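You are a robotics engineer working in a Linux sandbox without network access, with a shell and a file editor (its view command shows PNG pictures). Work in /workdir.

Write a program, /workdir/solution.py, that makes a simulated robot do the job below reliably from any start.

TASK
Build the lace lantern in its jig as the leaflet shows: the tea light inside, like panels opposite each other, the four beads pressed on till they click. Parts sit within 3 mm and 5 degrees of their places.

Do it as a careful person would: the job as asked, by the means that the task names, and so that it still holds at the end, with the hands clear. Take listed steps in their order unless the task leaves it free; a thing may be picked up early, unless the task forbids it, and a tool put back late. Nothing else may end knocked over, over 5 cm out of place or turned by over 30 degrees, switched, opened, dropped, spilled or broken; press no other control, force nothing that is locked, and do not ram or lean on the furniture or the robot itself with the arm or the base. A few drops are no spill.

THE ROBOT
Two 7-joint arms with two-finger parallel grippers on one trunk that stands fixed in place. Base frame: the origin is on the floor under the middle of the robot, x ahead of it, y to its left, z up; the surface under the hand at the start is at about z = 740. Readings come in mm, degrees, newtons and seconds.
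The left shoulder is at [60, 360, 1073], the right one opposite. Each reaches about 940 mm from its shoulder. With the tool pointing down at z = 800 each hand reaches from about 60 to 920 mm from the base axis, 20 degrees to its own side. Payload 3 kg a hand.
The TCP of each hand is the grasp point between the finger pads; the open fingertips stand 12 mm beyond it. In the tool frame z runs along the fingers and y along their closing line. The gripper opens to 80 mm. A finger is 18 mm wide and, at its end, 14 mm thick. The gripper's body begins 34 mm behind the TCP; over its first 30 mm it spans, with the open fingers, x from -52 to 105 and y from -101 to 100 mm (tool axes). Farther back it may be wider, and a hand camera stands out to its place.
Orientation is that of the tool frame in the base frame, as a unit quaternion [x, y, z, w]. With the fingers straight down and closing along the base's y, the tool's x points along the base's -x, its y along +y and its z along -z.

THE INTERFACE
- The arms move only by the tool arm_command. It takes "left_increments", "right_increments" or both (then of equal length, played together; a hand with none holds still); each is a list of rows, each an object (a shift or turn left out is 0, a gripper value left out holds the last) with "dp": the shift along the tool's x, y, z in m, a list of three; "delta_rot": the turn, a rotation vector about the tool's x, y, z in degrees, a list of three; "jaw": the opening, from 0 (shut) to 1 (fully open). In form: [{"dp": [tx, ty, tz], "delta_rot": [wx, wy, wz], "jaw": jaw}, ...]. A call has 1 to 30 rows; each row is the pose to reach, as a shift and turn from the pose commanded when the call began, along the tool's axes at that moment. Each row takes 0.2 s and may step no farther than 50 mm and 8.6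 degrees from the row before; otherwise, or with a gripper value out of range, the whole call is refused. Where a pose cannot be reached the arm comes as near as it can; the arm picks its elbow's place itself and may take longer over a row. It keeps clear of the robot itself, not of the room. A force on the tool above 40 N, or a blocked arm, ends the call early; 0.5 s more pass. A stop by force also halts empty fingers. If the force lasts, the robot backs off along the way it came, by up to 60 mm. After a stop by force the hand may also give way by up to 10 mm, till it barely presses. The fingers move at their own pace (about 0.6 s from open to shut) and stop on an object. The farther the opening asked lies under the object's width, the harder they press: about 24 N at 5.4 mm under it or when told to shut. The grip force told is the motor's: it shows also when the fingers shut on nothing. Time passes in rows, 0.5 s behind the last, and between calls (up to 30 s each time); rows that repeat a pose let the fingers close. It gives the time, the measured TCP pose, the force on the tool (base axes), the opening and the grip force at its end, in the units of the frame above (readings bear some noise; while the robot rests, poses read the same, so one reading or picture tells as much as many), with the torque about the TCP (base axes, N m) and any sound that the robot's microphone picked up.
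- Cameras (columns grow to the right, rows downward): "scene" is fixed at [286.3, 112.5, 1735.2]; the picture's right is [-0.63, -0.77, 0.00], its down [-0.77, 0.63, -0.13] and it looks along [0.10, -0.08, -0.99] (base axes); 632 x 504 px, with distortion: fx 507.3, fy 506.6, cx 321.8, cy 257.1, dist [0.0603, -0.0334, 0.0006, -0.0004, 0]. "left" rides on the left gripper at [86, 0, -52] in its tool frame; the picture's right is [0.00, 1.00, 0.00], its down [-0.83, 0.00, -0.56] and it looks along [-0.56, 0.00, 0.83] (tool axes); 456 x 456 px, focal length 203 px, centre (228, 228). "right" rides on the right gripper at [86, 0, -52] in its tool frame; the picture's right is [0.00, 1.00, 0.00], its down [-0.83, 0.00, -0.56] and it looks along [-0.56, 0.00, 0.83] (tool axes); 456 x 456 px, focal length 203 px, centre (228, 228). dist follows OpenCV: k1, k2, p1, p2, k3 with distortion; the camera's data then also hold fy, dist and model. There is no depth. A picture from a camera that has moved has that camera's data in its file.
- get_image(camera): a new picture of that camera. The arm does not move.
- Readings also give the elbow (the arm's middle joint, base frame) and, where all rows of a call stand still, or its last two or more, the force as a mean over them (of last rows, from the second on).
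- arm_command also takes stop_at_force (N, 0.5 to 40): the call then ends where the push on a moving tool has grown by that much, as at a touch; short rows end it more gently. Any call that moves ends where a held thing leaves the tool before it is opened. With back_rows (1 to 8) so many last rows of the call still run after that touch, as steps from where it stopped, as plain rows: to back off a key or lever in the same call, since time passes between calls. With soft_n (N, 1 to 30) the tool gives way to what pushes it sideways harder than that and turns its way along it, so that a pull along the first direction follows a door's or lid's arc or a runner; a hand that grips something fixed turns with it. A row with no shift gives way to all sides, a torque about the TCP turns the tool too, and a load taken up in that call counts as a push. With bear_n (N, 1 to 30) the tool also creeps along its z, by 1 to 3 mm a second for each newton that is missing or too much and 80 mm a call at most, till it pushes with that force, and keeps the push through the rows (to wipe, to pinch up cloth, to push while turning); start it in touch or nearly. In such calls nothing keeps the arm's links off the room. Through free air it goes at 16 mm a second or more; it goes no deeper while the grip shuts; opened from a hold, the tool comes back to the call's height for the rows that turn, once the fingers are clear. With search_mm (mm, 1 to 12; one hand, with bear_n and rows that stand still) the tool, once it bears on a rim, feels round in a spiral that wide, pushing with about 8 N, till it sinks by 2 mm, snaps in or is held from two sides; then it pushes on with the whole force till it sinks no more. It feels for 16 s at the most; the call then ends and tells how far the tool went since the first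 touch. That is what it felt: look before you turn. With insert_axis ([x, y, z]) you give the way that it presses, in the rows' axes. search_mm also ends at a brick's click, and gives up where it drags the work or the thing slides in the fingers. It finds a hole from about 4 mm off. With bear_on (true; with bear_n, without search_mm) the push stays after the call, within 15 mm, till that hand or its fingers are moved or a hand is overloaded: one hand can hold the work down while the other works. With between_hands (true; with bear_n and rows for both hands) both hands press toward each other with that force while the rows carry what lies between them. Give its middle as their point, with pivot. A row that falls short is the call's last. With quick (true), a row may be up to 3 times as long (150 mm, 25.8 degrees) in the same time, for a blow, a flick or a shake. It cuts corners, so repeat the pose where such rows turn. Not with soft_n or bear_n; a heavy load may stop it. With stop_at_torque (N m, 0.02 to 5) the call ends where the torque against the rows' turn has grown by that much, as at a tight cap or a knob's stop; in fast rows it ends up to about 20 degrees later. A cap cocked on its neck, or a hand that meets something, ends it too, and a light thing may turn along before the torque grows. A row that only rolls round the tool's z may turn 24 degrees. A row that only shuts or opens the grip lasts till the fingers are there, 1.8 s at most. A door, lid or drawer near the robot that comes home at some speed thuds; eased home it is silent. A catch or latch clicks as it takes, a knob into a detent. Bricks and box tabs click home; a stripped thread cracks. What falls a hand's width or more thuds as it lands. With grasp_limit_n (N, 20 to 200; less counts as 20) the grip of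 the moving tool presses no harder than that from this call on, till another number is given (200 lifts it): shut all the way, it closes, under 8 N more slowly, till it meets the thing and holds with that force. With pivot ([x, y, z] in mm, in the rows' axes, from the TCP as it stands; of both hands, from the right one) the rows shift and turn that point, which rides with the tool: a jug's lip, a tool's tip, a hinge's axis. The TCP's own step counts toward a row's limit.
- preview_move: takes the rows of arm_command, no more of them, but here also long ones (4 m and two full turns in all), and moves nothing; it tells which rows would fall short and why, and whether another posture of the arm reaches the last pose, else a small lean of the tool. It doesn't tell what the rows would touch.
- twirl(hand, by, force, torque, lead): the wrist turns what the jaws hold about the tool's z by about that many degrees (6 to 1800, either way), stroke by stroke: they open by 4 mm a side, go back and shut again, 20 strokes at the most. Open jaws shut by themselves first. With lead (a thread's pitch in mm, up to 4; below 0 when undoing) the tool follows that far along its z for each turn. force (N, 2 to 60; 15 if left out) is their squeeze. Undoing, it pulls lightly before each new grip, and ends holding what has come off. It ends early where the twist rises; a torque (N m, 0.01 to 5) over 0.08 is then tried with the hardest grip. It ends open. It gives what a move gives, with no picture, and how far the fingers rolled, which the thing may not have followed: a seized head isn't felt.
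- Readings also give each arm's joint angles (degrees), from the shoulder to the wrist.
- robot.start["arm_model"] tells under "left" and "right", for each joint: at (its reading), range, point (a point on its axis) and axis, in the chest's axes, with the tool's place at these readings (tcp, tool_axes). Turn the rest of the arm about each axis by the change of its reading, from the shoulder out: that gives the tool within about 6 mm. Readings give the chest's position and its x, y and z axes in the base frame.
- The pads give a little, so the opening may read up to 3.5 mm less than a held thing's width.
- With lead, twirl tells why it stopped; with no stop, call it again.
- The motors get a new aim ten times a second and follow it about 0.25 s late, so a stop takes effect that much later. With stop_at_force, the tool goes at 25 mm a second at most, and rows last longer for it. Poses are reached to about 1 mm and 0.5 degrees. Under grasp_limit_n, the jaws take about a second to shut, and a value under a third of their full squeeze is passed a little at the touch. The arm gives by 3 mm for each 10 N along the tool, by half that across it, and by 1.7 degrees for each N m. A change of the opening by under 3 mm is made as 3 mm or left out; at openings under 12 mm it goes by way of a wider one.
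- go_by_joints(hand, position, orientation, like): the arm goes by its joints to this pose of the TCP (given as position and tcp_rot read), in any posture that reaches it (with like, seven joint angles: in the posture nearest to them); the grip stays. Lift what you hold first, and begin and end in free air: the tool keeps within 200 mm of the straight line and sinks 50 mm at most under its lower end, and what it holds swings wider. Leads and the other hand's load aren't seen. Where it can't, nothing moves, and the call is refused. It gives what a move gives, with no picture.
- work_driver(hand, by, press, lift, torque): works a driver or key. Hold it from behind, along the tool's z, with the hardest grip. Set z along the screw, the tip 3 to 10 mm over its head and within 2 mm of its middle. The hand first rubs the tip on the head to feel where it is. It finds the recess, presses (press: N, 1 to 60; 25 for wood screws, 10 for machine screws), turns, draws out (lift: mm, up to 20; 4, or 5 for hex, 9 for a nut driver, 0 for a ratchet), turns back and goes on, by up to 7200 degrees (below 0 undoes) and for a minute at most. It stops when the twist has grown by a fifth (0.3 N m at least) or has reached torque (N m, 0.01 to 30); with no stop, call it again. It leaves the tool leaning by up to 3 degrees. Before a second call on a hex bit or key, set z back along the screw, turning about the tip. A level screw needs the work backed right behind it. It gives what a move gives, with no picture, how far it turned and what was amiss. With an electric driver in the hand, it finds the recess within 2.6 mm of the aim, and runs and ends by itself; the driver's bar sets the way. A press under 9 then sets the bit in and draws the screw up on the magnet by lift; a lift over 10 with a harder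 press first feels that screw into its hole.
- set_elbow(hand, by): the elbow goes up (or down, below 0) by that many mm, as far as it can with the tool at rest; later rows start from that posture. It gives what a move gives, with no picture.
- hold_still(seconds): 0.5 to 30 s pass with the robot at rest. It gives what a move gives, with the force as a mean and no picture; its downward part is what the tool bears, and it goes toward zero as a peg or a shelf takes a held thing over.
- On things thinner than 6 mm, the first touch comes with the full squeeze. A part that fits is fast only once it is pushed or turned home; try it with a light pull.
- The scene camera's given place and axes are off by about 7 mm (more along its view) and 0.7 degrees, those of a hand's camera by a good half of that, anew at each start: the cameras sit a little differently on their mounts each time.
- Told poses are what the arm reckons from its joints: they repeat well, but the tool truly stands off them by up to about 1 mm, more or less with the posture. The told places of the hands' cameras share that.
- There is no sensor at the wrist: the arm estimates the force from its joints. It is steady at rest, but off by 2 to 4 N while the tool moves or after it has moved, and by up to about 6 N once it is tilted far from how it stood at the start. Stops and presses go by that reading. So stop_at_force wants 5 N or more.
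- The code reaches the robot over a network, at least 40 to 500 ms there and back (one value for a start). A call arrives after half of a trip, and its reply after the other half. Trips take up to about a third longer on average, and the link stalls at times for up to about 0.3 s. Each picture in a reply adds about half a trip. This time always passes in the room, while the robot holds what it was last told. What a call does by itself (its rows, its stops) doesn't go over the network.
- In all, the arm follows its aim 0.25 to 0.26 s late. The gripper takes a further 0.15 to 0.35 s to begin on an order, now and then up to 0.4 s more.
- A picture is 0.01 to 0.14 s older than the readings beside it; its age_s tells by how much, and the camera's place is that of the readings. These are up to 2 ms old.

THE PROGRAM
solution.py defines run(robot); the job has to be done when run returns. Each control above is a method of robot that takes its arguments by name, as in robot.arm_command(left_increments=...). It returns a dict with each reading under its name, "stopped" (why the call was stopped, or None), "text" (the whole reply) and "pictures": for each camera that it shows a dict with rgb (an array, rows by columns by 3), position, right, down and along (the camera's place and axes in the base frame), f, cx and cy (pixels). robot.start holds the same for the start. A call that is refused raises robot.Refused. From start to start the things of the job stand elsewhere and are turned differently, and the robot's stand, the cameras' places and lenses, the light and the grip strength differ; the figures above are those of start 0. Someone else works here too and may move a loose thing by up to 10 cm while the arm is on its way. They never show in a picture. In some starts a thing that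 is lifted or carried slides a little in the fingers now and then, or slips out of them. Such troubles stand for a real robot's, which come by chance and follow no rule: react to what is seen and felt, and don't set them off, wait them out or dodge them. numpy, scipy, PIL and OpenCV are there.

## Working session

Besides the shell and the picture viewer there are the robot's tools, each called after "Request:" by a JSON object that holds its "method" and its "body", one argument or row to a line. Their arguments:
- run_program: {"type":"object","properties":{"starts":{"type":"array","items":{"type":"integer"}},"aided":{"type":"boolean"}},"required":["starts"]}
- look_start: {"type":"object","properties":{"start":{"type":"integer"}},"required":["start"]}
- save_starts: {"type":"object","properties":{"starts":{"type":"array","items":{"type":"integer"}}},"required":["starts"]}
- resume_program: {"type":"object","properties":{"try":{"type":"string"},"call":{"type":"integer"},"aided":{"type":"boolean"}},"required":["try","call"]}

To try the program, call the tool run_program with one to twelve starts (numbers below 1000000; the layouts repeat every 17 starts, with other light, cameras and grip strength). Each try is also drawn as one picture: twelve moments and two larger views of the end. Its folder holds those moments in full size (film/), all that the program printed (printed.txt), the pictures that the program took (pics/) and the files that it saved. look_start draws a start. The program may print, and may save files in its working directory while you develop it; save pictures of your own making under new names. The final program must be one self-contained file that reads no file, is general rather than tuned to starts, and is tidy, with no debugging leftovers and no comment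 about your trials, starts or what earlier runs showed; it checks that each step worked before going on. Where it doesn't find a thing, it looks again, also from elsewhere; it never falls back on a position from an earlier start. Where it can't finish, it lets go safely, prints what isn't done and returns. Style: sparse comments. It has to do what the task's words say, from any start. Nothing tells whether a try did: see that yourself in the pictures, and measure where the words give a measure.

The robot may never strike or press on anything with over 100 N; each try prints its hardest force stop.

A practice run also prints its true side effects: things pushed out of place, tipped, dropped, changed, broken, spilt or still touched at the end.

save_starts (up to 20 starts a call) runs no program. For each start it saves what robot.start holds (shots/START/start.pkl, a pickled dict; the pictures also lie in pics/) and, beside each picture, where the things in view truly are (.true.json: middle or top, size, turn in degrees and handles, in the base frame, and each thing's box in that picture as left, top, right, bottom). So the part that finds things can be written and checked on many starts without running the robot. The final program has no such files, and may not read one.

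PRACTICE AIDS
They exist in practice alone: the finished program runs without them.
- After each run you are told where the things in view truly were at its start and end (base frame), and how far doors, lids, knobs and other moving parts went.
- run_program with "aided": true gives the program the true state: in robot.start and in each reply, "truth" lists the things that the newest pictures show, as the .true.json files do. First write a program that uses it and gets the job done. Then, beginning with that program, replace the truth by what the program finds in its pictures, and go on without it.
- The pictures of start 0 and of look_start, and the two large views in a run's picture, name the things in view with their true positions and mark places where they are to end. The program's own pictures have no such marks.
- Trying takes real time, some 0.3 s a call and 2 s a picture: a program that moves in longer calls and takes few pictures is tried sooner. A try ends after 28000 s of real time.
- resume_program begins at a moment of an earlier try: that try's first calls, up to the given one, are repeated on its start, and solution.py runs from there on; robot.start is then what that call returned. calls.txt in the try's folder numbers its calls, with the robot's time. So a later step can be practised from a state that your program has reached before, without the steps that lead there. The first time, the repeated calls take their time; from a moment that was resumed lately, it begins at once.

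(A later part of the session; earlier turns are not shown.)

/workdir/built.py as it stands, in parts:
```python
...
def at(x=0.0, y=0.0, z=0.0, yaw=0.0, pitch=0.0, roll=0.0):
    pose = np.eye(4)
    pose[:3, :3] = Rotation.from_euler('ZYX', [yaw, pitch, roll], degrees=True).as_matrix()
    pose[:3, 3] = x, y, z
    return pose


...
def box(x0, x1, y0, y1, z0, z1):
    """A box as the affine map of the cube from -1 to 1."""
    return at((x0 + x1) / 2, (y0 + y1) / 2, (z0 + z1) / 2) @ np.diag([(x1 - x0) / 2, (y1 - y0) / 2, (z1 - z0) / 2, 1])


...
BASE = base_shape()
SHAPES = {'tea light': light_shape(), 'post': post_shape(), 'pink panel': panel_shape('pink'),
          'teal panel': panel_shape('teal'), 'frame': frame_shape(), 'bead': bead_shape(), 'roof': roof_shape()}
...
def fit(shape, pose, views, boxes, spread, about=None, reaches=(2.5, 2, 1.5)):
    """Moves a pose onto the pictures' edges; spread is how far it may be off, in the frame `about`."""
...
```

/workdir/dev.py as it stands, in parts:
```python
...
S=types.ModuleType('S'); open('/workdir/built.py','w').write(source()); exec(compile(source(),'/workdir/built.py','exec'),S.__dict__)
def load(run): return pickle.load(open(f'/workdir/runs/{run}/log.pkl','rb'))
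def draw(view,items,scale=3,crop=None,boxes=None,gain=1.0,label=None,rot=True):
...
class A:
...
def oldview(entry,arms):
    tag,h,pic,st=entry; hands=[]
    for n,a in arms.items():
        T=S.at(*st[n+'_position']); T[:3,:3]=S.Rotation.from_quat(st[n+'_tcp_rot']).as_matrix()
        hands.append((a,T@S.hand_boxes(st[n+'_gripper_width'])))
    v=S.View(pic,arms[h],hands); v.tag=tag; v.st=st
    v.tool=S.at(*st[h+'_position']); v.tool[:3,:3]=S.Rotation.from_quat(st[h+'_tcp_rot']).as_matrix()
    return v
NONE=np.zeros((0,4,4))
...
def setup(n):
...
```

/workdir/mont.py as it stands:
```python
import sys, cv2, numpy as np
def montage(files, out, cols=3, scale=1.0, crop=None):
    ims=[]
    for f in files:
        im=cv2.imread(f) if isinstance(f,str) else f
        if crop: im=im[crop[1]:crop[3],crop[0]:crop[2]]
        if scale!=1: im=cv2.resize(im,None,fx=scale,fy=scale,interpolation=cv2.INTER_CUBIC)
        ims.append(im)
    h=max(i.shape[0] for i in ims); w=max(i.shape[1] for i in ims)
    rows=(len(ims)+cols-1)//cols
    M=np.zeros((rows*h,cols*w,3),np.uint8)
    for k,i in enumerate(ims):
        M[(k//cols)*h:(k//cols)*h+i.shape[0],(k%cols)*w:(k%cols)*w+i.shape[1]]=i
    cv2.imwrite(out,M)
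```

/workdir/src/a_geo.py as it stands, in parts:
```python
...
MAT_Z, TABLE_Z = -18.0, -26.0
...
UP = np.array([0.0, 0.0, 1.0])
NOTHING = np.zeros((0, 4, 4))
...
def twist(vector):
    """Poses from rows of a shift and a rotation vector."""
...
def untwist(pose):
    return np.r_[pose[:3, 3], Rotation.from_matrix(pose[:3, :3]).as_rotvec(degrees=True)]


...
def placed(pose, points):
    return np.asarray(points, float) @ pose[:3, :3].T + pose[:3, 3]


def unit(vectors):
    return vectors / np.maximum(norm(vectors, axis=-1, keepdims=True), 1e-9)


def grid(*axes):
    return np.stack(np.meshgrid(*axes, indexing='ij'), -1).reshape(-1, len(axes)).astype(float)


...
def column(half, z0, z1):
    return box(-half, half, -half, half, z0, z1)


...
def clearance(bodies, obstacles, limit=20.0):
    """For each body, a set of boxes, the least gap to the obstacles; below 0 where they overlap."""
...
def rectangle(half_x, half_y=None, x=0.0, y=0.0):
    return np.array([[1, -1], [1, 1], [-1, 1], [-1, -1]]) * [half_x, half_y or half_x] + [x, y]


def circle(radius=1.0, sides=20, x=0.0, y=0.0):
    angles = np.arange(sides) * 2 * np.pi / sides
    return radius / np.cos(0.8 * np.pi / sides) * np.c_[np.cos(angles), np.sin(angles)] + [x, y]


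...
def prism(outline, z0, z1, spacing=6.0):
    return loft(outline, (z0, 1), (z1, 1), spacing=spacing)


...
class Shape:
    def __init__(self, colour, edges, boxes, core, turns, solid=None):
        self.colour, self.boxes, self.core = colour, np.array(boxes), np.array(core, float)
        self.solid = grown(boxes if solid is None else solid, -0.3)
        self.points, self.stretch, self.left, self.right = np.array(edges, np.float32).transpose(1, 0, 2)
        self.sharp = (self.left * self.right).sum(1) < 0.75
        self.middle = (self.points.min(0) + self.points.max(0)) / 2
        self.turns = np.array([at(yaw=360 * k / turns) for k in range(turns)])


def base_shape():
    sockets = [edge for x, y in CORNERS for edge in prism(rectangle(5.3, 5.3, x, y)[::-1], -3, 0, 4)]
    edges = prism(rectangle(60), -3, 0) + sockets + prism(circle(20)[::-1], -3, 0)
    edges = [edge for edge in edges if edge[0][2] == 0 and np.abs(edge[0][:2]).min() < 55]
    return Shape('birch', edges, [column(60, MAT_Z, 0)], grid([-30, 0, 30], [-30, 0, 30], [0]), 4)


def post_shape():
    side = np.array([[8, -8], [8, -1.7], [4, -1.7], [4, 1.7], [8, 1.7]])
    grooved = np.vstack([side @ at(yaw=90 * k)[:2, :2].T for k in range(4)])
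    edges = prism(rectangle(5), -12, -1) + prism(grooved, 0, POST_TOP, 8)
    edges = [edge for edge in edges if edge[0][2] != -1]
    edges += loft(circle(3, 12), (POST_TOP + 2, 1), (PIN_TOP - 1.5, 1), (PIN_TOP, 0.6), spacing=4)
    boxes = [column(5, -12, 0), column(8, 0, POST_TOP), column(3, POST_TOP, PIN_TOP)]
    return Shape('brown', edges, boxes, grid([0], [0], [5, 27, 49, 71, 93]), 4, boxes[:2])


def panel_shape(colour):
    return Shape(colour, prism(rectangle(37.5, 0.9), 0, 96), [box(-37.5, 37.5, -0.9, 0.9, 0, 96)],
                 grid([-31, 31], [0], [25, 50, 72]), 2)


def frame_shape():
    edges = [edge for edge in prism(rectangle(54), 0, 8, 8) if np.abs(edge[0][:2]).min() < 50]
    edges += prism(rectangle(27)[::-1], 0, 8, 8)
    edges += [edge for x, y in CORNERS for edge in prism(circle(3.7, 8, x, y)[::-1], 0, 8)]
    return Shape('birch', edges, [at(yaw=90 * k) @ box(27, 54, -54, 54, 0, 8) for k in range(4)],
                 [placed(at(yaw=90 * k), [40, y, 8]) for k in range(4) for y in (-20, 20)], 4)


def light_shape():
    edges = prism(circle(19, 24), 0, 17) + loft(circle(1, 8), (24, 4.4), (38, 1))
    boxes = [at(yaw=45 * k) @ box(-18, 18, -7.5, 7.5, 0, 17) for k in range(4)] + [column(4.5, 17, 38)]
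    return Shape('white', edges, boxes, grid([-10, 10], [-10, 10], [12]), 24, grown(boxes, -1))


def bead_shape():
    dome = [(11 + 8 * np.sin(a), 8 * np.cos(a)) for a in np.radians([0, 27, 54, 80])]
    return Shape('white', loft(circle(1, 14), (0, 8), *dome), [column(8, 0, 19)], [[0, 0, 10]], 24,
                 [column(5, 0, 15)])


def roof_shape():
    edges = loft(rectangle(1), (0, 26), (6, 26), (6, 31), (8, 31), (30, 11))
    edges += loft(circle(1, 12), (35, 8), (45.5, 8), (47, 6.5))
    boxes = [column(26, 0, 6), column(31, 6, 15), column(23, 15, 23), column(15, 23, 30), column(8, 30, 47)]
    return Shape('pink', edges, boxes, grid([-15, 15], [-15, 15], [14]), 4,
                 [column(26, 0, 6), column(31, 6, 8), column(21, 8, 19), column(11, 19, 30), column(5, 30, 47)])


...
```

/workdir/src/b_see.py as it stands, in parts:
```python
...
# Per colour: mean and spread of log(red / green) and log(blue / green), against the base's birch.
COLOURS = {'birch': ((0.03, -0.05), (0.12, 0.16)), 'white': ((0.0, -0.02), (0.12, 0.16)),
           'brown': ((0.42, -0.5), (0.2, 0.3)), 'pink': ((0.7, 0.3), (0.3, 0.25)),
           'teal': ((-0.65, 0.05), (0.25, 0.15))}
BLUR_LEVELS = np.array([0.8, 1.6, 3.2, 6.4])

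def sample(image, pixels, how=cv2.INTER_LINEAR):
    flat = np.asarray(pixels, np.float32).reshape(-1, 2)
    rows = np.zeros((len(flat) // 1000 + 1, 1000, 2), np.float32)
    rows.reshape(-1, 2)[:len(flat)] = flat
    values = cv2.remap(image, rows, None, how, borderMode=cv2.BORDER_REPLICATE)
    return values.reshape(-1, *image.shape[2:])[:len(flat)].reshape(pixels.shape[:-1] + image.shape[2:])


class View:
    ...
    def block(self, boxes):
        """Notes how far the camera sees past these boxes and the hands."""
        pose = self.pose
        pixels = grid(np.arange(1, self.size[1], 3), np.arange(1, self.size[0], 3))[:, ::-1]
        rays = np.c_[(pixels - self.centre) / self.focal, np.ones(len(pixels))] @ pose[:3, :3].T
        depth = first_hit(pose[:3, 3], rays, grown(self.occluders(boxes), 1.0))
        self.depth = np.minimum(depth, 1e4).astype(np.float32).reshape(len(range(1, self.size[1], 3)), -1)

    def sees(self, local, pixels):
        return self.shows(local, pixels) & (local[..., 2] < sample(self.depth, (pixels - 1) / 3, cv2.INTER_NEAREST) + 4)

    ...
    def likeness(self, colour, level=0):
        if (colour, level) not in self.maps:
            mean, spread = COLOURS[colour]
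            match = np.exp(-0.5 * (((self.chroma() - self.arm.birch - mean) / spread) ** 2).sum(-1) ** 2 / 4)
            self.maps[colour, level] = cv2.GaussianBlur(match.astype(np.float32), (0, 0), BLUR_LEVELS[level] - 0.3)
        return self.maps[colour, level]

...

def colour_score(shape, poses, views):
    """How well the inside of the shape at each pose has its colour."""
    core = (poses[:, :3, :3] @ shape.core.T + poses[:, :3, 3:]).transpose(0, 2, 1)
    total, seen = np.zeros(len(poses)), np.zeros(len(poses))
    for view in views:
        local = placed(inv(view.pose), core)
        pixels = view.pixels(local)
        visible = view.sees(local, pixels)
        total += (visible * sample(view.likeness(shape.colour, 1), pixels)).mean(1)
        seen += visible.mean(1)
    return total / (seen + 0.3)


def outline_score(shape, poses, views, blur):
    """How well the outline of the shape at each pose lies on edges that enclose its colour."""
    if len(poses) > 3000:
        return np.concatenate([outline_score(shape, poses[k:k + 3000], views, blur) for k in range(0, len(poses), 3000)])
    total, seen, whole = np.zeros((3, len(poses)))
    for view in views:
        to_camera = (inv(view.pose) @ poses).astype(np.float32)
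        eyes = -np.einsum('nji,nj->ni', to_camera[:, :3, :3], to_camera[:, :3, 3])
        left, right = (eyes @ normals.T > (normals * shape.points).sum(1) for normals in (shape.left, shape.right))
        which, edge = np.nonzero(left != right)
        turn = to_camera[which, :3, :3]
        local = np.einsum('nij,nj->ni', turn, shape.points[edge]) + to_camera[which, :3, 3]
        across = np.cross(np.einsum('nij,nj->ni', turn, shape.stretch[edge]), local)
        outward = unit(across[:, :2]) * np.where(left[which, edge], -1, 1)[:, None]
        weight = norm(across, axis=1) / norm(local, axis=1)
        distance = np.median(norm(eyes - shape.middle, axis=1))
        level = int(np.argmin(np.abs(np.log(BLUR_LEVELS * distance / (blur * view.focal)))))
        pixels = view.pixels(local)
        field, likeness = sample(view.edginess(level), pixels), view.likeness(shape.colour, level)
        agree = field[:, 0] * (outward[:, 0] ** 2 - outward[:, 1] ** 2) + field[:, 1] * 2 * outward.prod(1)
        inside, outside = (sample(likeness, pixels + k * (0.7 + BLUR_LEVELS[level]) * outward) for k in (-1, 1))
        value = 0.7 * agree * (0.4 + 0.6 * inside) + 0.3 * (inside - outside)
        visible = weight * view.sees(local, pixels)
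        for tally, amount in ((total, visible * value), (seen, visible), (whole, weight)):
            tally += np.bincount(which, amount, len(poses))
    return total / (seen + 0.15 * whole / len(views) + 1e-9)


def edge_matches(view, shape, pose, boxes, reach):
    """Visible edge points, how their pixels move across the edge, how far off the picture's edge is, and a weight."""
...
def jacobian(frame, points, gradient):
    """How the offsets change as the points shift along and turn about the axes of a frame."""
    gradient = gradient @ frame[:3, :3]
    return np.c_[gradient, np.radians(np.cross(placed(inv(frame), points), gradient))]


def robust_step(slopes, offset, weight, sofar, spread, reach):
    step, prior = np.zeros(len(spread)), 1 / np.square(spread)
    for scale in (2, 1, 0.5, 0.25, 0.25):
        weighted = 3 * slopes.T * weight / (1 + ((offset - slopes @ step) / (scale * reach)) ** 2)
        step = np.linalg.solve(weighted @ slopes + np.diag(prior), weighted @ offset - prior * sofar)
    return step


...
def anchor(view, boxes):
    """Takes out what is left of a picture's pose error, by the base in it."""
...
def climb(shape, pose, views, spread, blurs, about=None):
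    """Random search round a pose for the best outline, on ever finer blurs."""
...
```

View /workdir/v/a.png

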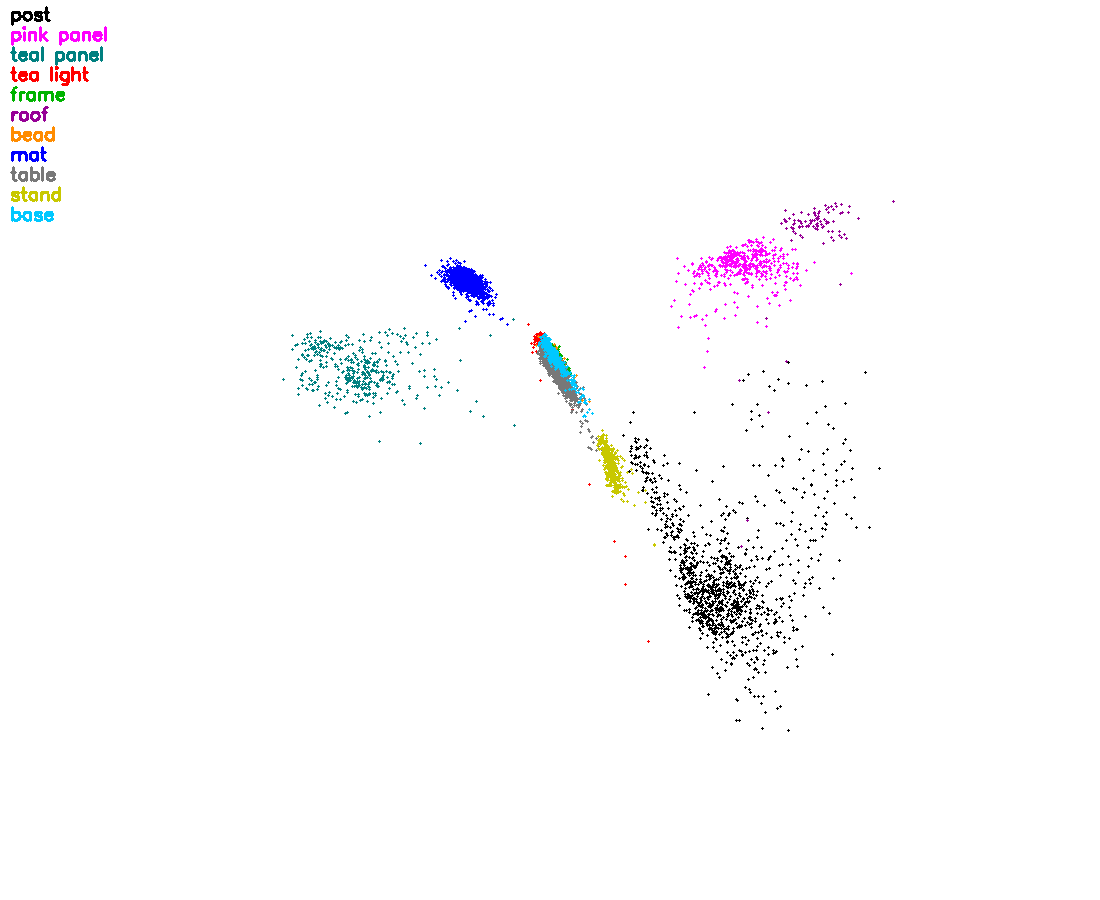

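```bash
cd /workdir; python3 - <<'E'
s=open('src/b_see.py').read()
a=s.index("COLOURS = "); b=s.index("BLUR_LEVELS")
s=s[:a]+"""COLOURS = {'pale': ((0.01, -0.03), (0.07, 0.1)), 'brown': ((0.38, -0.46), (0.14, 0.2)),
           'pink': ((0.45, 0.19), (0.17, 0.12)), 'teal': ((-0.42, -0.04), (0.16, 0.09))}
"""+s[b:]
open('src/b_see.py','w').write(s)
s=open('src/a_geo.py').read().replace("'birch'","'pale'").replace("'white'","'pale'"); open('src/a_geo.py','w').write(s)
E
cat > t1.py <<'E'
from dev import *
for n in range(17):
    st=pickle.load(open(f'shots/{n}/start.pkl','rb')); print(n,[(h,[k for k in st['pictures'][h] if k not in('rgb','position','right','down','along','f','cx','cy','age_s')],st['pictures'][h]['f'],st['pictures'][h]['cx'],st['pictures'][h]['rgb'].shape) for h in('left','right')],st['chest position'],st['left_position'],st['right_position'])
B,arms,V,parts=setup(2)
for v in V[:14]: print(v.arm.name,v.tag,S.untwist(v.own_error),v.st[v.arm.name+'_joint angles'],v.st['stopped'],v.st[v.arm.name+'_contact_force'])
E
python3 t1.py
```

```text
0 [('left', [], 203.4, 228.0, (456, 456, 3)), ('right', [], 203.4, 228.0, (456, 456, 3))] [0.3, 0.1, 1073.0] [512.8, 290.1, 1050.9] [583.5, -184.8, 1020.9]
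1 [('left', [], 203.4, 228.0, (456, 456, 3)), ('right', [], 203.4, 228.0, (456, 456, 3))] [-0.0, -0.0, 1073.0] [469.1, 239.1, 1012.3] [490.0, -184.7, 991.6]
2 [('left', [], 203.4, 228.0, (456, 456, 3)), ('right', [], 203.4, 228.0, (456, 456, 3))] [0.0, 0.1, 1073.2] [618.1, 297.5, 1088.2] [497.1, -148.1, 1003.5]
3 [('left', [], 203.4, 228.0, (456, 456, 3)), ('right', [], 203.4, 228.0, (456, 456, 3))] [0.2, 0.1, 1072.9] [487.4, 343.4, 994.9] [480.0, -71.9, 1035.9]
4 [('left', [], 203.4, 228.0, (456, 456, 3)), ('right', [], 203.4, 228.0, (456, 456, 3))] [-0.1, -0.0, 1073.0] [551.2, 403.9, 1014.3] [568.5, -174.2, 1079.2]
5 [('left', [], 203.4, 228.0, (456, 456, 3)), ('right', [], 203.4, 228.0, (456, 456, 3))] [0.3, -0.1, 1072.9] [546.3, 268.1, 1009.6] [635.6, -276.7, 1001.3]
6 [('left', [], 203.4, 228.0, (456, 456, 3)), ('right', [], 203.4, 228.0, (456, 456, 3))] [-0.2, 0.1, 1072.8] [583.5, 337.7, 1090.1] [667.7, -128.1, 1016.2]
7 [('left', [], 203.4, 228.0, (456, 456, 3)), ('right', [], 203.4, 228.0, (456, 456, 3))] [0.0, 0.1, 1073.0] [436.7, 302.2, 997.7] [550.3, -207.6, 1035.1]
8 [('left', [], 203.4, 228.0, (456, 456, 3)), ('right', [], 203.4, 228.0, (456, 456, 3))] [0.1, 0.1, 1072.9] [455.0, 287.6, 997.5] [527.2, -111.4, 1048.4]
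9 [('left', [], 203.4, 228.0, (456, 456, 3)), ('right', [], 203.4, 228.0, (456, 456, 3))] [-0.1, 0.2, 1072.9] [482.4, 213.5, 1060.5] [466.5, -215.3, 1024.1]
10 [('left', [], 203.4, 228.0, (456, 456, 3)), ('right', [], 203.4, 228.0, (456, 456, 3))] [0.0, -0.1, 1072.9] [560.8, 226.1, 1061.8] [619.0, -186.6, 1002.9]
11 [('left', [], 203.4, 228.0, (456, 456, 3)), ('right', [], 203.4, 228.0, (456, 456, 3))] [-0.1, 0.4, 1072.9] [510.1, 301.0, 1013.5] [575.7, -158.8, 1024.2]
12 [('left', [], 203.4, 228.0, (456, 456, 3)), ('right', [], 203.4, 228.0, (456, 456, 3))] [0.0, -0.1, 1073.0] [496.0, 368.8, 1079.9] [530.3, -109.5, 1087.2]
13 [('left', [], 203.4, 228.0, (456, 456, 3)), ('right', [], 203.4, 228.0, (456, 456, 3))] [-0.1, -0.1, 1073.0] [499.1, 286.2, 1087.9] [663.4, -185.6, 1065.2]
14 [('left', [], 203.4, 228.0, (456, 456, 3)), ('right', [], 203.4, 228.0, (456, 456, 3))] [0.0, 0.1, 1072.9] [525.3, 316.7, 992.1] [600.9, -240.7, 1036.5]
15 [('left', [], 203.4, 228.0, (456, 456, 3)), ('right', [], 203.4, 228.0, (456, 456, 3))] [0.1, -0.0, 1073.1] [484.4, 433.1, 1061.5] [523.4, -93.2, 1076.5]
16 [('left', [], 203.4, 228.0, (456, 456, 3)), ('right', [], 203.4, 228.0, (456, 456, 3))] [0.1, 0.0, 1072.8] [566.1, 401.6, 1002.1] [536.1, -208.4, 1086.9]
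left first [ 0.11  0.05  0.28 -0.    0.    0.  ] [7.6, 3.0, 8.9, 105.1, 5.0, 91.1, 15.7] None [0.7, 0.1, -1.7]
right first [-0.13  0.18  0.26 -0.   -0.    0.  ] [16.2, 3.0, 0.0, 105.1, 5.4, 91.0, 15.4] None [-1.3, 0.8, -1.4]
left survey [-0.4  -0.12  0.18  0.   -0.    0.  ] [4.4, 24.7, 5.5, 93.1, 1.2, 82.0, 9.4] None [1.6, -2.5, -1.0]
left survey [-0.05 -0.05  0.23  0.    0.    0.  ] [12.6, 31.2, 9.2, 83.3, 2.3, 84.5, 20.6] None [0.7, 1.2, -0.5]
left cal 240 0 -25 [ 0.27 -0.07  0.04  0.    0.   -0.  ] [18.9, 52.8, 10.4, 58.1, 2.7, 92.1, 26.6] None [1.6, -1.2, 0.0]
left cal 240 -70 -5 [0.01 0.04 0.16 0.   0.   0.  ] [14.7, 27.9, 19.8, 101.2, -14.4, 57.2, -29.1] None [0.5, -0.2, 0.5]
left cal 230 0 20 [-0.12  0.03 -0.18 -0.   -0.    0.  ] [33.0, 14.4, 0.3, 129.8, -31.2, 21.2, 60.9] None [-0.2, -2.2, 0.0]
left cal 240 70 -5 [-0.08  0.02  0.07  0.   -0.   -0.  ] [28.3, 23.0, 0.7, 108.1, 5.8, 48.6, 95.2] None [-0.5, -0.4, -0.3]
right survey [ 0.09 -0.13 -0.2   0.    0.   -0.  ] [15.2, 27.2, -0.4, 89.1, 5.2, 82.7, 13.3] None [0.1, 0.2, -0.3]
right survey [-0.24  0.05 -0.18 -0.   -0.    0.  ] [22.5, 37.1, 3.3, 73.4, 6.4, 87.9, 24.4] None [-1.4, -0.7, -0.3]
right cal 240 0 -25 [-1.22  0.09 -0.21 -0.   -0.01  0.  ] [27.5, 70.3, 5.0, 25.4, 7.8, 105.7, 30.8] None [-0.1, -0.9, -0.4]
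right cal 240 -70 -5 [ 0.03 -0.12  0.26  0.    0.    0.  ] [40.9, 28.7, -7.8, 99.3, 11.0, 51.5, 97.4] None [0.3, -0.7, -1.1]
right cal 230 0 20 [ 0.88  0.21 -0.45 -0.    0.01 -0.  ] [47.4, 20.3, -7.7, 120.5, -24.0, 26.0, 61.1] None [-1.2, -0.3, -1.0]
right cal 240 70 -5 [ 0.03 -0.03  0.16  0.    0.   -0.  ] [26.2, 34.2, 13.3, 89.9, -11.4, 61.6, -26.8] None [-1.8, 0.0, -0.8]
```

```bash
cd /workdir; cat >> dev.py <<'E'
def arms0():
    arms={h:A(h) for h in('left','right')}
    arms['right'].kit=S.at(503.6,-15.2,766.4,-.35); arms['right'].mount=S.twist([3.3,2.1,-6.9,-.28,0,-.28])
    arms['left'].kit=S.at(502.5,-13.5,765.3,-.23); arms['left'].mount=S.twist([1.4,1.45,5.14,.18,-.03,.35])
    return arms
E
cat > t2.py <<'E'
from dev import *
arms=arms0(); L=load('003_start0'); V=[oldview(l,arms) for l in L]
for v in V: S.anchor(v,NONE); v.block(NONE)
ims=[]
def go(k,T,idx,show,spread=[3,3,1.5,1,1,3],sc=4,gain=1.5):
    sh=S.SHAPES[k]; vs=[V[i] for i in idx]
    T=S.climb(sh,T,vs,[2,2,1,0,0,3],(3,2,1.5,1)); T=S.fit(sh,T,vs,NONE,spread)
    print(k,S.untwist(T),[S.outline_score(sh,T[None],[v],1).round(2) for v in vs])
    for i in show: ims.append(draw(V[i],[(sh,T)],sc,440,gain=gain))
go('bead',S.at(-162,125,-18),[4,5,6],[5,6],sc=7)
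go('bead',S.at(-49,149,-18),[0,1,2,3,4],[3],sc=7)
go('tea light',S.at(-116,-9,-18),[7,9,11,6,1],[9,7],sc=5,gain=1)
go('roof',S.at(55,-313,-18,118),[11,12,13,10],[12,13],sc=3.5)
go('post',S.at(0,130,-4),[0,1,2,3,9],[1,3],sc=2.6)
go('teal panel',S.at(-81,-160,-18,90),[10,11,14,9],[10,14],sc=3)
go('frame',S.at(-110,230,-10),[0,1,4,5],[5],sc=2,gain=1)
montage(ims,'v/a.png',4)
E
python3 t2.py; python3 -c "
from dev import *
print({k:len(s.points) for k,s in S.SHAPES.items()},len(S.BASE.points))"
```

```text
bead [-162.59  124.86  -16.61   -0.21   -0.     -2.07] [array([0.58]), array([0.47]), array([0.22])]
bead [-49.1  148.86 -17.29   0.29   0.01  -3.42] [array([0.66]), array([0.71]), array([0.75]), array([0.59]), array([0.66])]
tea light [-115.84   -9.15  -16.26   -0.25   -0.16    1.87] [array([0.49]), array([0.37]), array([0.44]), array([0.37]), array([0.54])]
roof [  52.59 -304.15  -17.65    0.67   -0.53  117.71] [array([0.1]), array([0.25]), array([0.03]), array([0.14])]
post [  0.35 129.9   -3.72   0.12  -0.14   0.56] [array([0.23]), array([0.35]), array([0.32]), array([0.44]), array([0.42])]
teal panel [ -80.13 -160.32  -18.72   -0.41   -0.27   90.37] [array([0.61]), array([0.36]), array([0.32]), array([0.4])]
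frame [-110.24  229.7    -9.71   -0.09    0.11    0.04] [array([0.63]), array([0.63]), array([0.69]), array([0.55])]
{'tea light': 160, 'post': 308, 'pink panel': 120, 'teal panel': 120, 'frame': 216, 'bead': 140, 'roof': 244} 160
```

View /workdir/v/a.png

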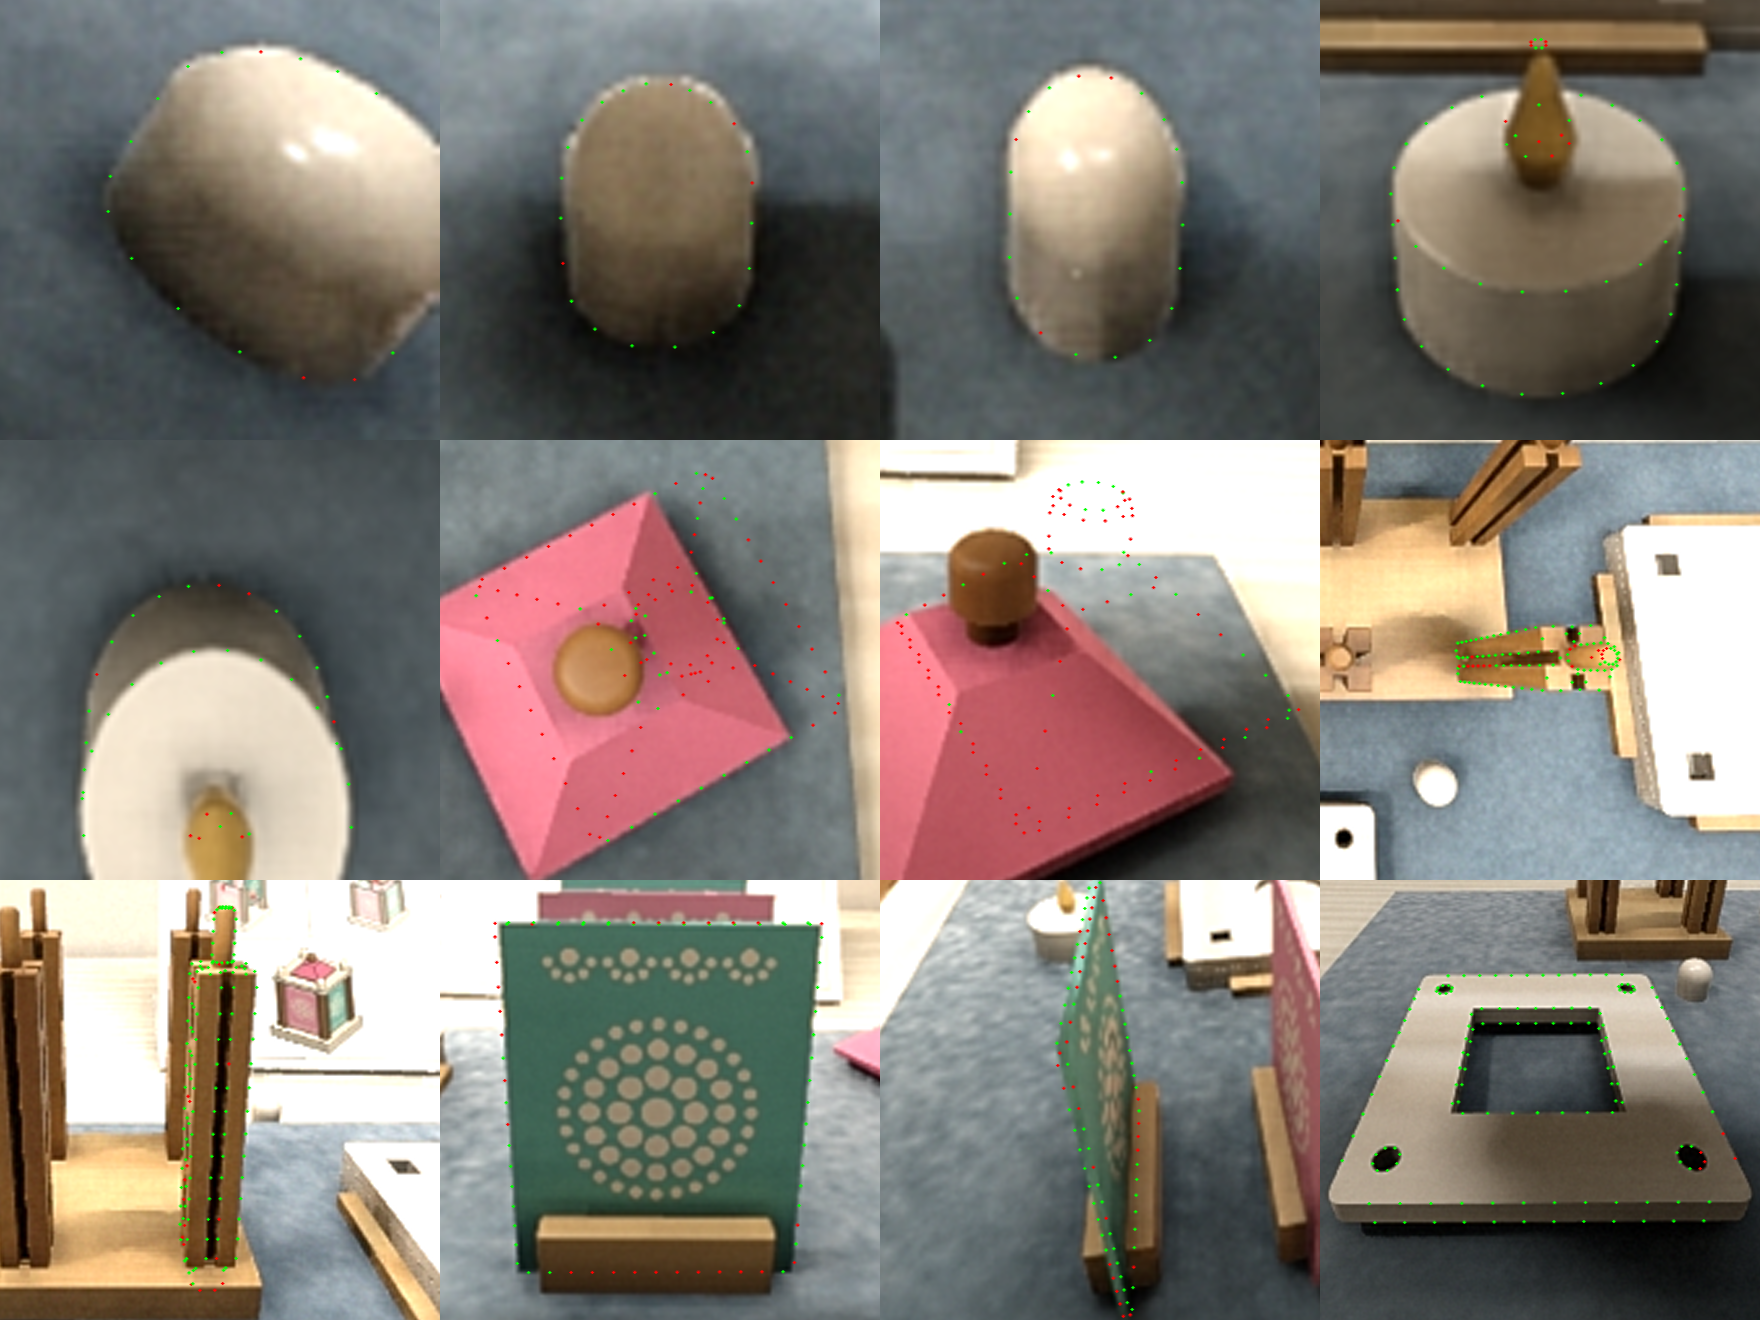

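```bash
cd /workdir; cat > t3.py <<'E'
from dev import *
arms=arms0(); L=load('003_start0'); V=[oldview(l,arms) for l in L]
for v in V: S.anchor(v,NONE); v.block(NONE)
def loft(o,*r): # fixed counts
    return S.loft(o,*r,spacing=1e9)
def sub(edges,n):
    return [[e[0]+e[1]*((k+.5)/n-.5),e[1]/n,e[2],e[3]] for e in edges for k in range(n)]
def dims(name,make,th,items,zfix=True,block=NONE):
    th=np.array(th,float); Ts=[T for T,_ in items]
    for it in range(6):
        sh=make(th); rows=[]
        D=[(make(th+0.01*np.eye(len(th))[j]).points-sh.points)/0.01 for j in range(len(th))]
        for i,(_,vs) in enumerate(items):
            for v in vs:
                P,g,off,w=S.edge_matches(v,sh,Ts[i],block,2 if it<3 else 1.5)
                if not len(P): continue
                W=S.placed(Ts[i],sh.points); idx=np.argmin(((P[:,None]-W)**2).sum(-1),1)
                J=np.zeros((len(P),len(th)+6*len(items)))
                for j in range(len(th)): J[:,j]=((D[j][idx]@Ts[i][:3,:3].T)*g).sum(1)
                J[:,len(th)+6*i:len(th)+6*i+6]=S.jacobian(Ts[i],P,g); rows.append((J,off,w))
        sp=[1]*len(th)+[2,2,.01 if zfix else 1,.3,.3,2]*len(items)
        st=S.robust_step(*map(np.concatenate,zip(*rows)),np.zeros(len(sp)),sp,2)
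        th+=st[:len(th)]; Ts=[T@S.twist(st[len(th)+6*i:len(th)+6*i+6]) for i,T in enumerate(Ts)]
    print(name,th,[S.untwist(T) for T in Ts][:2])
pick=lambda *a:[V[i] for i in a]
def mk(e,solid): return S.Shape('pale',e,solid,[[0,0,0]],1)
dims('panel w t h',lambda t:mk(sub(loft(S.rectangle(t[0],t[1]),(0,1),(t[2],1)),12),[S.box(-37,37,-.8,.8,0,95)]),[37.5,.9,96],[(S.at(-80.2,-160.3,-18,90),pick(10,11,14,9,7,8)),(S.at(-28.5,-160.3,-18,90),pick(11,14,9,7,8))],block=np.array([S.box(-90,-70,-190,-130,-18,2)]))
def post(t):
    side=np.array([[t[0],-t[0]],[t[0],-t[1]],[t[2],-t[1]],[t[2],t[1]],[t[0],t[1]]]); g=np.vstack([side@S.at(yaw=90*k)[:2,:2].T for k in range(4)])
    return mk(sub(loft(g,(0,1),(t[3],1)),6)+sub(loft(S.circle(t[4],12),(100,1),(t[5]-1.5,1),(t[5],.6)),3),[S.column(7.8,0,97.5)])
dims('post half gw gd top pin pintop',post,[8,1.7,4,98,3,115],[(S.at(x,y,-4),pick(0,1,2,3,5,6,9)) for x in(0,60) for y in(130,190)])
dims('light r h rf zf top',lambda t:mk(loft(S.circle(1,24),(0,t[0]),(t[1],t[0]))+sub(loft(S.circle(1,8),(t[3],t[2]),(t[4],1)),3),[S.column(12,0,16)]),[19,18,4.4,25,38],[(S.at(-116,-9,-18),pick(7,9,11,6,1))])
dims('bead r zc h',lambda t:mk(loft(S.circle(1,14),(0,t[0]),*[(t[1]+t[2]*np.sin(a),t[0]*np.cos(a)) for a in np.radians([0,27,54,80])]),[S.column(5,0,15)]),[8,11.5,8],[(S.at(-162.5,125,-18),pick(4,5,6)),(S.at(-49,149,-18),pick(0,1,2,3,4,5,6))])
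T=S.climb(S.SHAPES['roof'],S.at(44,-291,-18,118),pick(11,12,13),[3,3,0,0,0,3],(4,3,2,1)); print(S.untwist(T))
dims('roof eave z0 z1 top ztop kr kz0 kz1',lambda t:mk(sub(loft(S.rectangle(1),(t[1],t[0]),(t[2],t[0]),(t[4],t[3])),8)+loft(S.circle(1,12),(t[6],t[5]),(t[7]-1.5,t[5]),(t[7],t[5]-1.5)),S.SHAPES['roof'].solid),[31,6,8,11,30,8,35,47],[(T,pick(10,11,12,13))])
dims('frame out in h hole pos',lambda t:mk(sub(loft(S.rectangle(t[0]),(0,1),(t[2],1))+loft(S.rectangle(t[1])[::-1],(0,1),(t[2],1)),10)+[e for x,y in S.CORNERS/42*t[4] for e in loft(S.circle(t[3],8,x,y)[::-1],(0,1),(t[2],1))],S.SHAPES['frame'].solid),[54,27,8,3.7,42],[(S.at(-110.2,229.7,-10),pick(0,1,4,5,6))])
E
python3 t3.py
```

```text
panel w t h [37.28  1.05 95.34] [array([ -80.63, -159.92,  -18.  ,   -0.06,   -0.15,   90.24]), array([ -28.8 , -159.47,  -18.  ,    0.37,   -0.21,   90.54])]
post half gw gd top pin pintop [  7.92   1.66   4.07  98.31   3.02 115.35] [array([  0.2 , 129.72,  -4.  ,   0.  ,  -0.06,   0.59]), array([  0.31, 189.85,  -3.99,   0.17,  -0.12,   0.08])]
light r h rf zf top [18.82 18.86  4.87 25.14 38.27] [array([-115.61,   -9.19,  -17.99,   -0.21,   -0.26,   -4.11])]
bead r zc h [ 7.87 12.96  7.21] [array([-162.49,  124.79,  -18.  ,   -0.08,    0.03,    1.04]), array([-49.09, 148.94, -18.  ,   0.29,  -0.04,  -0.23])]
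[  44.66 -290.8   -18.      0.      0.    118.31]
roof eave z0 z1 top ztop kr kz0 kz1 [31.07  8.46  8.01 12.03 28.42  7.99 34.08 46.09] [array([  45.75, -290.77,  -18.  ,   -0.05,    0.02,  118.25])]
frame out in h hole pos [54.03 26.99  8.42  3.68 42.07] [array([-109.99,  229.73,   -9.98,   -0.07,    0.01,    0.09])]
```

```bash
cd /workdir; python3 - <<'E'
s=open('src/a_geo.py').read()
s=s.replace("prism(circle(19, 24), 0, 17) + loft(circle(1, 8), (24, 4.4), (38, 1))","prism(circle(19, 24), 0, 18.3) + loft(circle(1, 8), (25, 4.7), (38, 1))")
s=s.replace("box(-18, 18, -7.5, 7.5, 0, 17) for k in range(4)] + [column(4.5, 17, 38)]","box(-18, 18, -7.5, 7.5, 0, 18) for k in range(4)] + [column(4.5, 18, 38)]")
s=s.replace("[(11 + 8 * np.sin(a), 8 * np.cos(a))","[(12.2 + 7.4 * np.sin(a), 8 * np.cos(a))")
s=s.replace("(8, 31), (30, 11))","(8, 31), (28, 12))").replace("(35, 8), (45.5, 8), (47, 6.5))","(34, 8), (44.7, 8), (46.2, 6.5))")
s=s.replace("column(23, 15, 23), column(15, 23, 30), column(8, 30, 47)]","column(24, 15, 22), column(17, 22, 28), column(8, 28, 46)]")
s=s.replace("column(21, 8, 19), column(11, 19, 30), column(5, 30, 47)]","column(21, 8, 18), column(12, 18, 28), column(5, 28, 46)]")
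s=s.replace("prism(rectangle(37.5, 0.9), 0, 96)","prism(rectangle(37.4, 0.95), 0, 95.7)")
s=s.replace("def __init__(self, colour, edges, boxes, core, turns, solid=None):\n        self.colour, self.boxes, self.core = colour, np.array(boxes), np.array(core, float)",
"def __init__(self, colour, edges, boxes, core, turns, step, solid=None):\n        self.colour, self.boxes, self.core, self.step = colour, np.array(boxes), np.array(core, float), step")
s=s.replace("[-30, 0, 30], [0]), 4)","[-30, 0, 30], [0]), 4, 10)").replace("grid([0], [0], [5, 27, 49, 71, 93]), 4, boxes[:2])","grid([0], [0], [49, 5, 27, 71, 93]), 4, 4, boxes[:2])")
s=s.replace("grid([-31, 31], [0], [25, 50, 72]), 2)","grid([-31, 31], [0], [50, 25, 72]), 2, 4)").replace("for y in (-20, 20)], 4)","for y in (-20, 20)], 4, 8)")
s=s.replace("[12]), 24, grown","[12]), 24, 5, grown").replace("[[0, 0, 10]], 24,\n","[[0, 0, 10]], 24, 3,\n").replace("[14]), 4,\n","[14]), 4, 6,\n")
open('src/a_geo.py','w').write(s)
E
cat > src/c_find.py <<'E'


# Finding things

def search(shape, rests, views, boxes, area, count):
    """The best poses, with their scores, of a shape that rests in one of the given ways within an area."""
    for view in views:
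        view.block(boxes)
    spots = grid(np.arange(*area[:2], shape.step), np.arange(*area[2:], shape.step), [0])
    poses = []
    for rest in rests:
        pivot = placed(rest, shape.core[0])
        points = spots + pivot * UP
        points = points[colour_score(shape.colour, points[:, None], views) > 0.5]
        period = 360 / len(shape.turns) if rest[2, 2] > 0.99 else 360
        radius = norm((placed(rest, shape.points) - pivot)[:, :2], axis=1).max()
        yaws = np.arange(0, period, np.degrees(1.5 * shape.step / radius))
        turned = np.array([at(yaw=yaw) @ at(*-pivot) @ rest for yaw in yaws])
        poses.append((twist(np.c_[points, 0 * points])[:, None] @ turned).reshape(-1, 4, 4))
    poses = np.concatenate(poses)
    colour = colour_score(shape.colour, placed(poses, shape.core), views)
    poses = poses[colour > max(0.5, colour.max(initial=0) - 0.35)]
    scores = outline_score(shape, poses, views, 0.6 * shape.step)
    middles = placed(poses, shape.middle[None])[:, 0]
    found = []
    for _ in range(2 * count + 4):
        if scores.max(initial=0) < 0.08:
            break
        best = np.argmax(scores)
        scores[norm(middles - middles[best], axis=1) < 3 * shape.step] = 0
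        pose = refine(shape, poses[best], views, boxes)
        if clearance((pose @ shape.solid)[None], boxes)[0] > -4:
            found.append((outline_score(shape, pose[None], views, 1.2)[0], pose))
    return sorted(found, key=lambda entry: -entry[0])


def refine(shape, pose, views, boxes):
    step = shape.step
    pose = climb(shape, pose, views, [0.5 * step] * 2 + [0.3 * step, 0, 0, 4], [0.6 * step, 0.4 * step, 1.5])
    return fit(shape, pose, views, boxes, [2, 2, 1.5, 0.5, 0.5, 3])


def find_leaflet(views):
    """The leaning sheet behind the kit, as the plane on which the pictures agree best."""
    sheet = np.c_[np.zeros(600), grid(np.linspace(-130, 100, 30), np.linspace(25, 200, 20))]
    best = np.array([180.0, 0.0, 28.0])
    for view in views:
        view.block(NOTHING)
    for blur, steps in ((2.0, (np.arange(-60, 61, 5), np.arange(-15, 16, 3), [-6, -3, 0, 3, 6])),
                        (1.0, (np.arange(-6, 7, 1.5), np.arange(-3, 3.1, 0.75), np.arange(-3, 3.1, 1)))):
        options = best + grid(*steps)
        points = placed(np.array([at(x, 0, TABLE_Z, yaw, lean) for x, yaw, lean in options]), sheet)
        total, squares = 0, 0
        for view in views:
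            grey = view.logs.mean(-1)
            detail = np.tanh(10 * (cv2.GaussianBlur(grey, (0, 0), blur) - cv2.GaussianBlur(grey, (0, 0), 4 * blur)))
            local = placed(inv(view.pose), points)
            pixels = view.pixels(local)
            values = sample(detail, pixels) * view.sees(local, pixels)
            total, squares = total + values, squares + values ** 2
        best = options[np.argmax((total ** 2).sum(1) / (squares.sum(1) + 1))]
    return at(best[0], 0, TABLE_Z, best[1], best[2]) @ box(0, 60, -330, 330, -40, 305)
E
python3 - <<'E'
s=open('/workdir/src/a_geo.py').read()
s=s.replace("""    return np.asarray(points, float) @ pose[:3, :3].T + pose[:3, 3]
""","""    shift = pose[:3, 3] if pose.ndim == 2 else pose[:, None, :3, 3]
    return np.asarray(points, float) @ np.swapaxes(pose[..., :3, :3], -1, -2) + shift
""")
open('/workdir/src/a_geo.py','w').write(s)
s=open('/workdir/src/b_see.py').read()
a=s.index("def colour_score"); b=s.index("def outline_score")
s=s[:a]+'''def colour_score(colour, points, views):
    """How well each set of points has a colour."""
    total, seen = np.zeros((2, len(points)))
    for view in views:
        local = placed(inv(view.pose), points)
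        pixels = view.pixels(local)
        visible = view.sees(local, pixels)
        total += (visible * sample(view.likeness(colour, 1), pixels)).mean(1)
        seen += visible.mean(1)
    return total / (seen + 0.3)


'''+s[b:]
s=s.replace("""    if len(poses) > 3000:""","""    if not len(poses):
        return np.zeros(0)
    if len(poses) > 3000:""")
open('/workdir/src/b_see.py','w').write(s)
E
cat > t4.py <<'E'
from dev import *
for n in map(int,sys.argv[1:]):
    B,arms,V,parts=setup(n); V=[v for v in V[:14] if v.tag!='cal 240 0 -25']
    t=time.time(); leaf=S.find_leaflet(V); L=load(f'011_start{n}')
    tl=[t for l in L for t in l[3]['truth'] if 'leaflet' in t['name']]
    nrm=S.unit(leaf[:3,0]); print('start',n,'leaflet',np.degrees([np.arctan2(nrm[1],nrm[0]),np.arcsin(-nrm[2])]),tl and ((np.array(tl[0]['centre'])-B-leaf[:3,3])@nrm+30,tl[0]['yaw']),round(time.time()-t,1))
    boxes=np.array([leaf,S.column(66,-18,0)])
    for k,c,zs in(('post',4,[-4]),('pink panel',2,[-18]),('teal panel',2,[-18]),('roof',1,[-18,-26]),('frame',1,[-10]),('tea light',1,[-18,-26]),('bead',4,[-18,-26])):
        sh=S.SHAPES[k]; t=time.time(); F=S.search(sh,[S.at(z=z) for z in zs],V,boxes,(-235,190,-400,400),c); t=time.time()-t
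        tp=[T for kk,T in parts if kk==k]; out=[]; kept=[]
        for sc,T in F:
            if kept and S.clearance((T@sh.solid)[None],np.concatenate(kept))[0]<-3: continue
            kept.append(T@sh.boxes)
            e=min(np.linalg.norm(T[:3,3]-Q[:3,3]) for Q in tp); out.append(f'{sc:.2f}/{e:.1f}')
        print('   ',k,out[:c],out[c:c+2],round(t,1))
        boxes=np.concatenate([boxes]+kept[:c])
E
python3 t4.py 1 2 3 > o1.txt & python3 t4.py 4 5 6 > o2.txt; wait; cat o1.txt o2.txt
```

```text
start 1 leaflet [12. 31.] [] 1.9
    post ['0.46/0.1', '0.44/1.6', '0.43/0.4', '0.38/3.2'] [] 6.5
    pink panel ['0.44/1.3', '0.27/14.0'] ['0.17/82.1', '0.10/104.5'] 1.6
    teal panel ['0.48/1.0', '0.44/0.5'] ['0.38/11.6', '0.29/8.5'] 2.3
    roof ['0.50/1.0'] [] 3.0
    frame ['0.79/0.3'] ['0.20/234.8', '0.19/338.5'] 20.7
    tea light ['0.63/0.3'] [] 6.0
    bead ['0.76/0.2', '0.42/0.3', '0.22/1.1', '0.21/304.5'] ['0.20/276.4', '0.18/147.4'] 8.9
start 2 leaflet [ 4.5 31. ] (np.float64(19.8363134902883), -85.0) 4.1
    post ['0.48/0.5', '0.39/2.0', '0.39/1.0', '0.39/1.1'] [] 5.9
    pink panel ['0.45/0.4', '0.43/0.5'] ['0.42/1.8', '0.21/131.5'] 2.1
    teal panel ['0.48/1.8', '0.38/0.3'] ['0.36/10.2', '0.26/8.2'] 2.3
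    roof ['0.56/3.7'] [] 3.0
    frame ['0.76/0.7'] ['0.21/291.4'] 19.1
    tea light ['0.61/0.5'] [] 9.4
    bead ['0.77/0.4', '0.70/1.4', '0.64/0.3', '0.46/1.0'] [] 11.7
start 3 leaflet [-6. 32.] (np.float64(20.90584388130508), -98.0) 4.1
    post ['0.44/0.2', '0.43/2.2', '0.41/0.5', '0.38/1.9'] [] 8.4
    pink panel ['0.47/0.4', '0.43/1.3'] ['0.43/1.2', '0.26/7.9'] 2.3
    teal panel ['0.49/1.3', '0.40/11.3'] ['0.38/0.7', '0.34/20.7'] 1.7
    roof ['0.52/1.3'] [] 2.8
    frame ['0.79/0.4'] ['0.21/216.7', '0.19/309.9'] 20.8
    tea light ['0.65/0.5'] [] 8.4
    bead ['0.75/0.2', '0.74/3.0', '0.39/0.6', '0.22/0.7'] ['0.18/200.8', '0.16/441.8'] 11.6
start 4 leaflet [ 5.25 31.  ] (np.float64(18.748633636456688), -86.0) 2.5
    post ['0.49/0.2', '0.42/0.4', '0.39/4.7', '0.38/1.0'] [] 6.7
    pink panel ['0.43/1.6', '0.43/1.6'] ['0.10/122.1'] 1.3
    teal panel ['0.46/1.3', '0.40/0.4'] ['0.34/10.8'] 1.5
    roof ['0.46/1.8'] [] 3.2
    frame ['0.74/0.3'] ['0.20/303.9'] 23.0
    tea light ['0.61/0.6'] [] 12.0
    bead ['0.78/0.4', '0.75/0.3', '0.70/0.3', '0.62/0.2'] ['0.18/433.8', '0.18/269.5'] 7.5
start 5 leaflet [ 4.5 32. ] (np.float64(16.529940878749024), -84.0) 2.2
    post ['0.46/0.3', '0.40/2.1', '0.38/0.7', '0.35/3.4'] [] 5.9
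    pink panel ['0.40/1.6', '0.17/61.3'] [] 1.4
    teal panel ['0.45/1.9', '0.38/1.1'] [] 1.2
    roof ['0.51/1.2'] [] 2.8
    frame ['0.75/0.5'] ['0.21/303.4'] 25.5
    tea light ['0.64/0.6'] [] 11.5
    bead ['0.77/0.4', '0.71/0.4', '0.67/0.7', '0.39/0.4'] ['0.19/210.6'] 11.1
start 6 leaflet [-7.5 33. ] (np.float64(17.012842345435793), -99.0) 2.0
    post ['0.47/0.1', '0.44/0.6', '0.42/5.6', '0.39/0.1'] [] 5.8
    pink panel ['0.48/1.3', '0.31/6.2'] ['0.08/125.8'] 1.5
    teal panel ['0.49/1.2', '0.39/11.8'] ['0.38/0.5', '0.28/8.3'] 2.7
    roof ['0.55/1.8'] [] 2.2
    frame ['0.78/0.2'] ['0.20/216.5'] 21.4
    tea light ['0.60/0.5'] [] 11.3
    bead ['0.77/0.2', '0.73/0.4', '0.26/3.7', '0.22/0.6'] ['0.15/344.8'] 7.8
```

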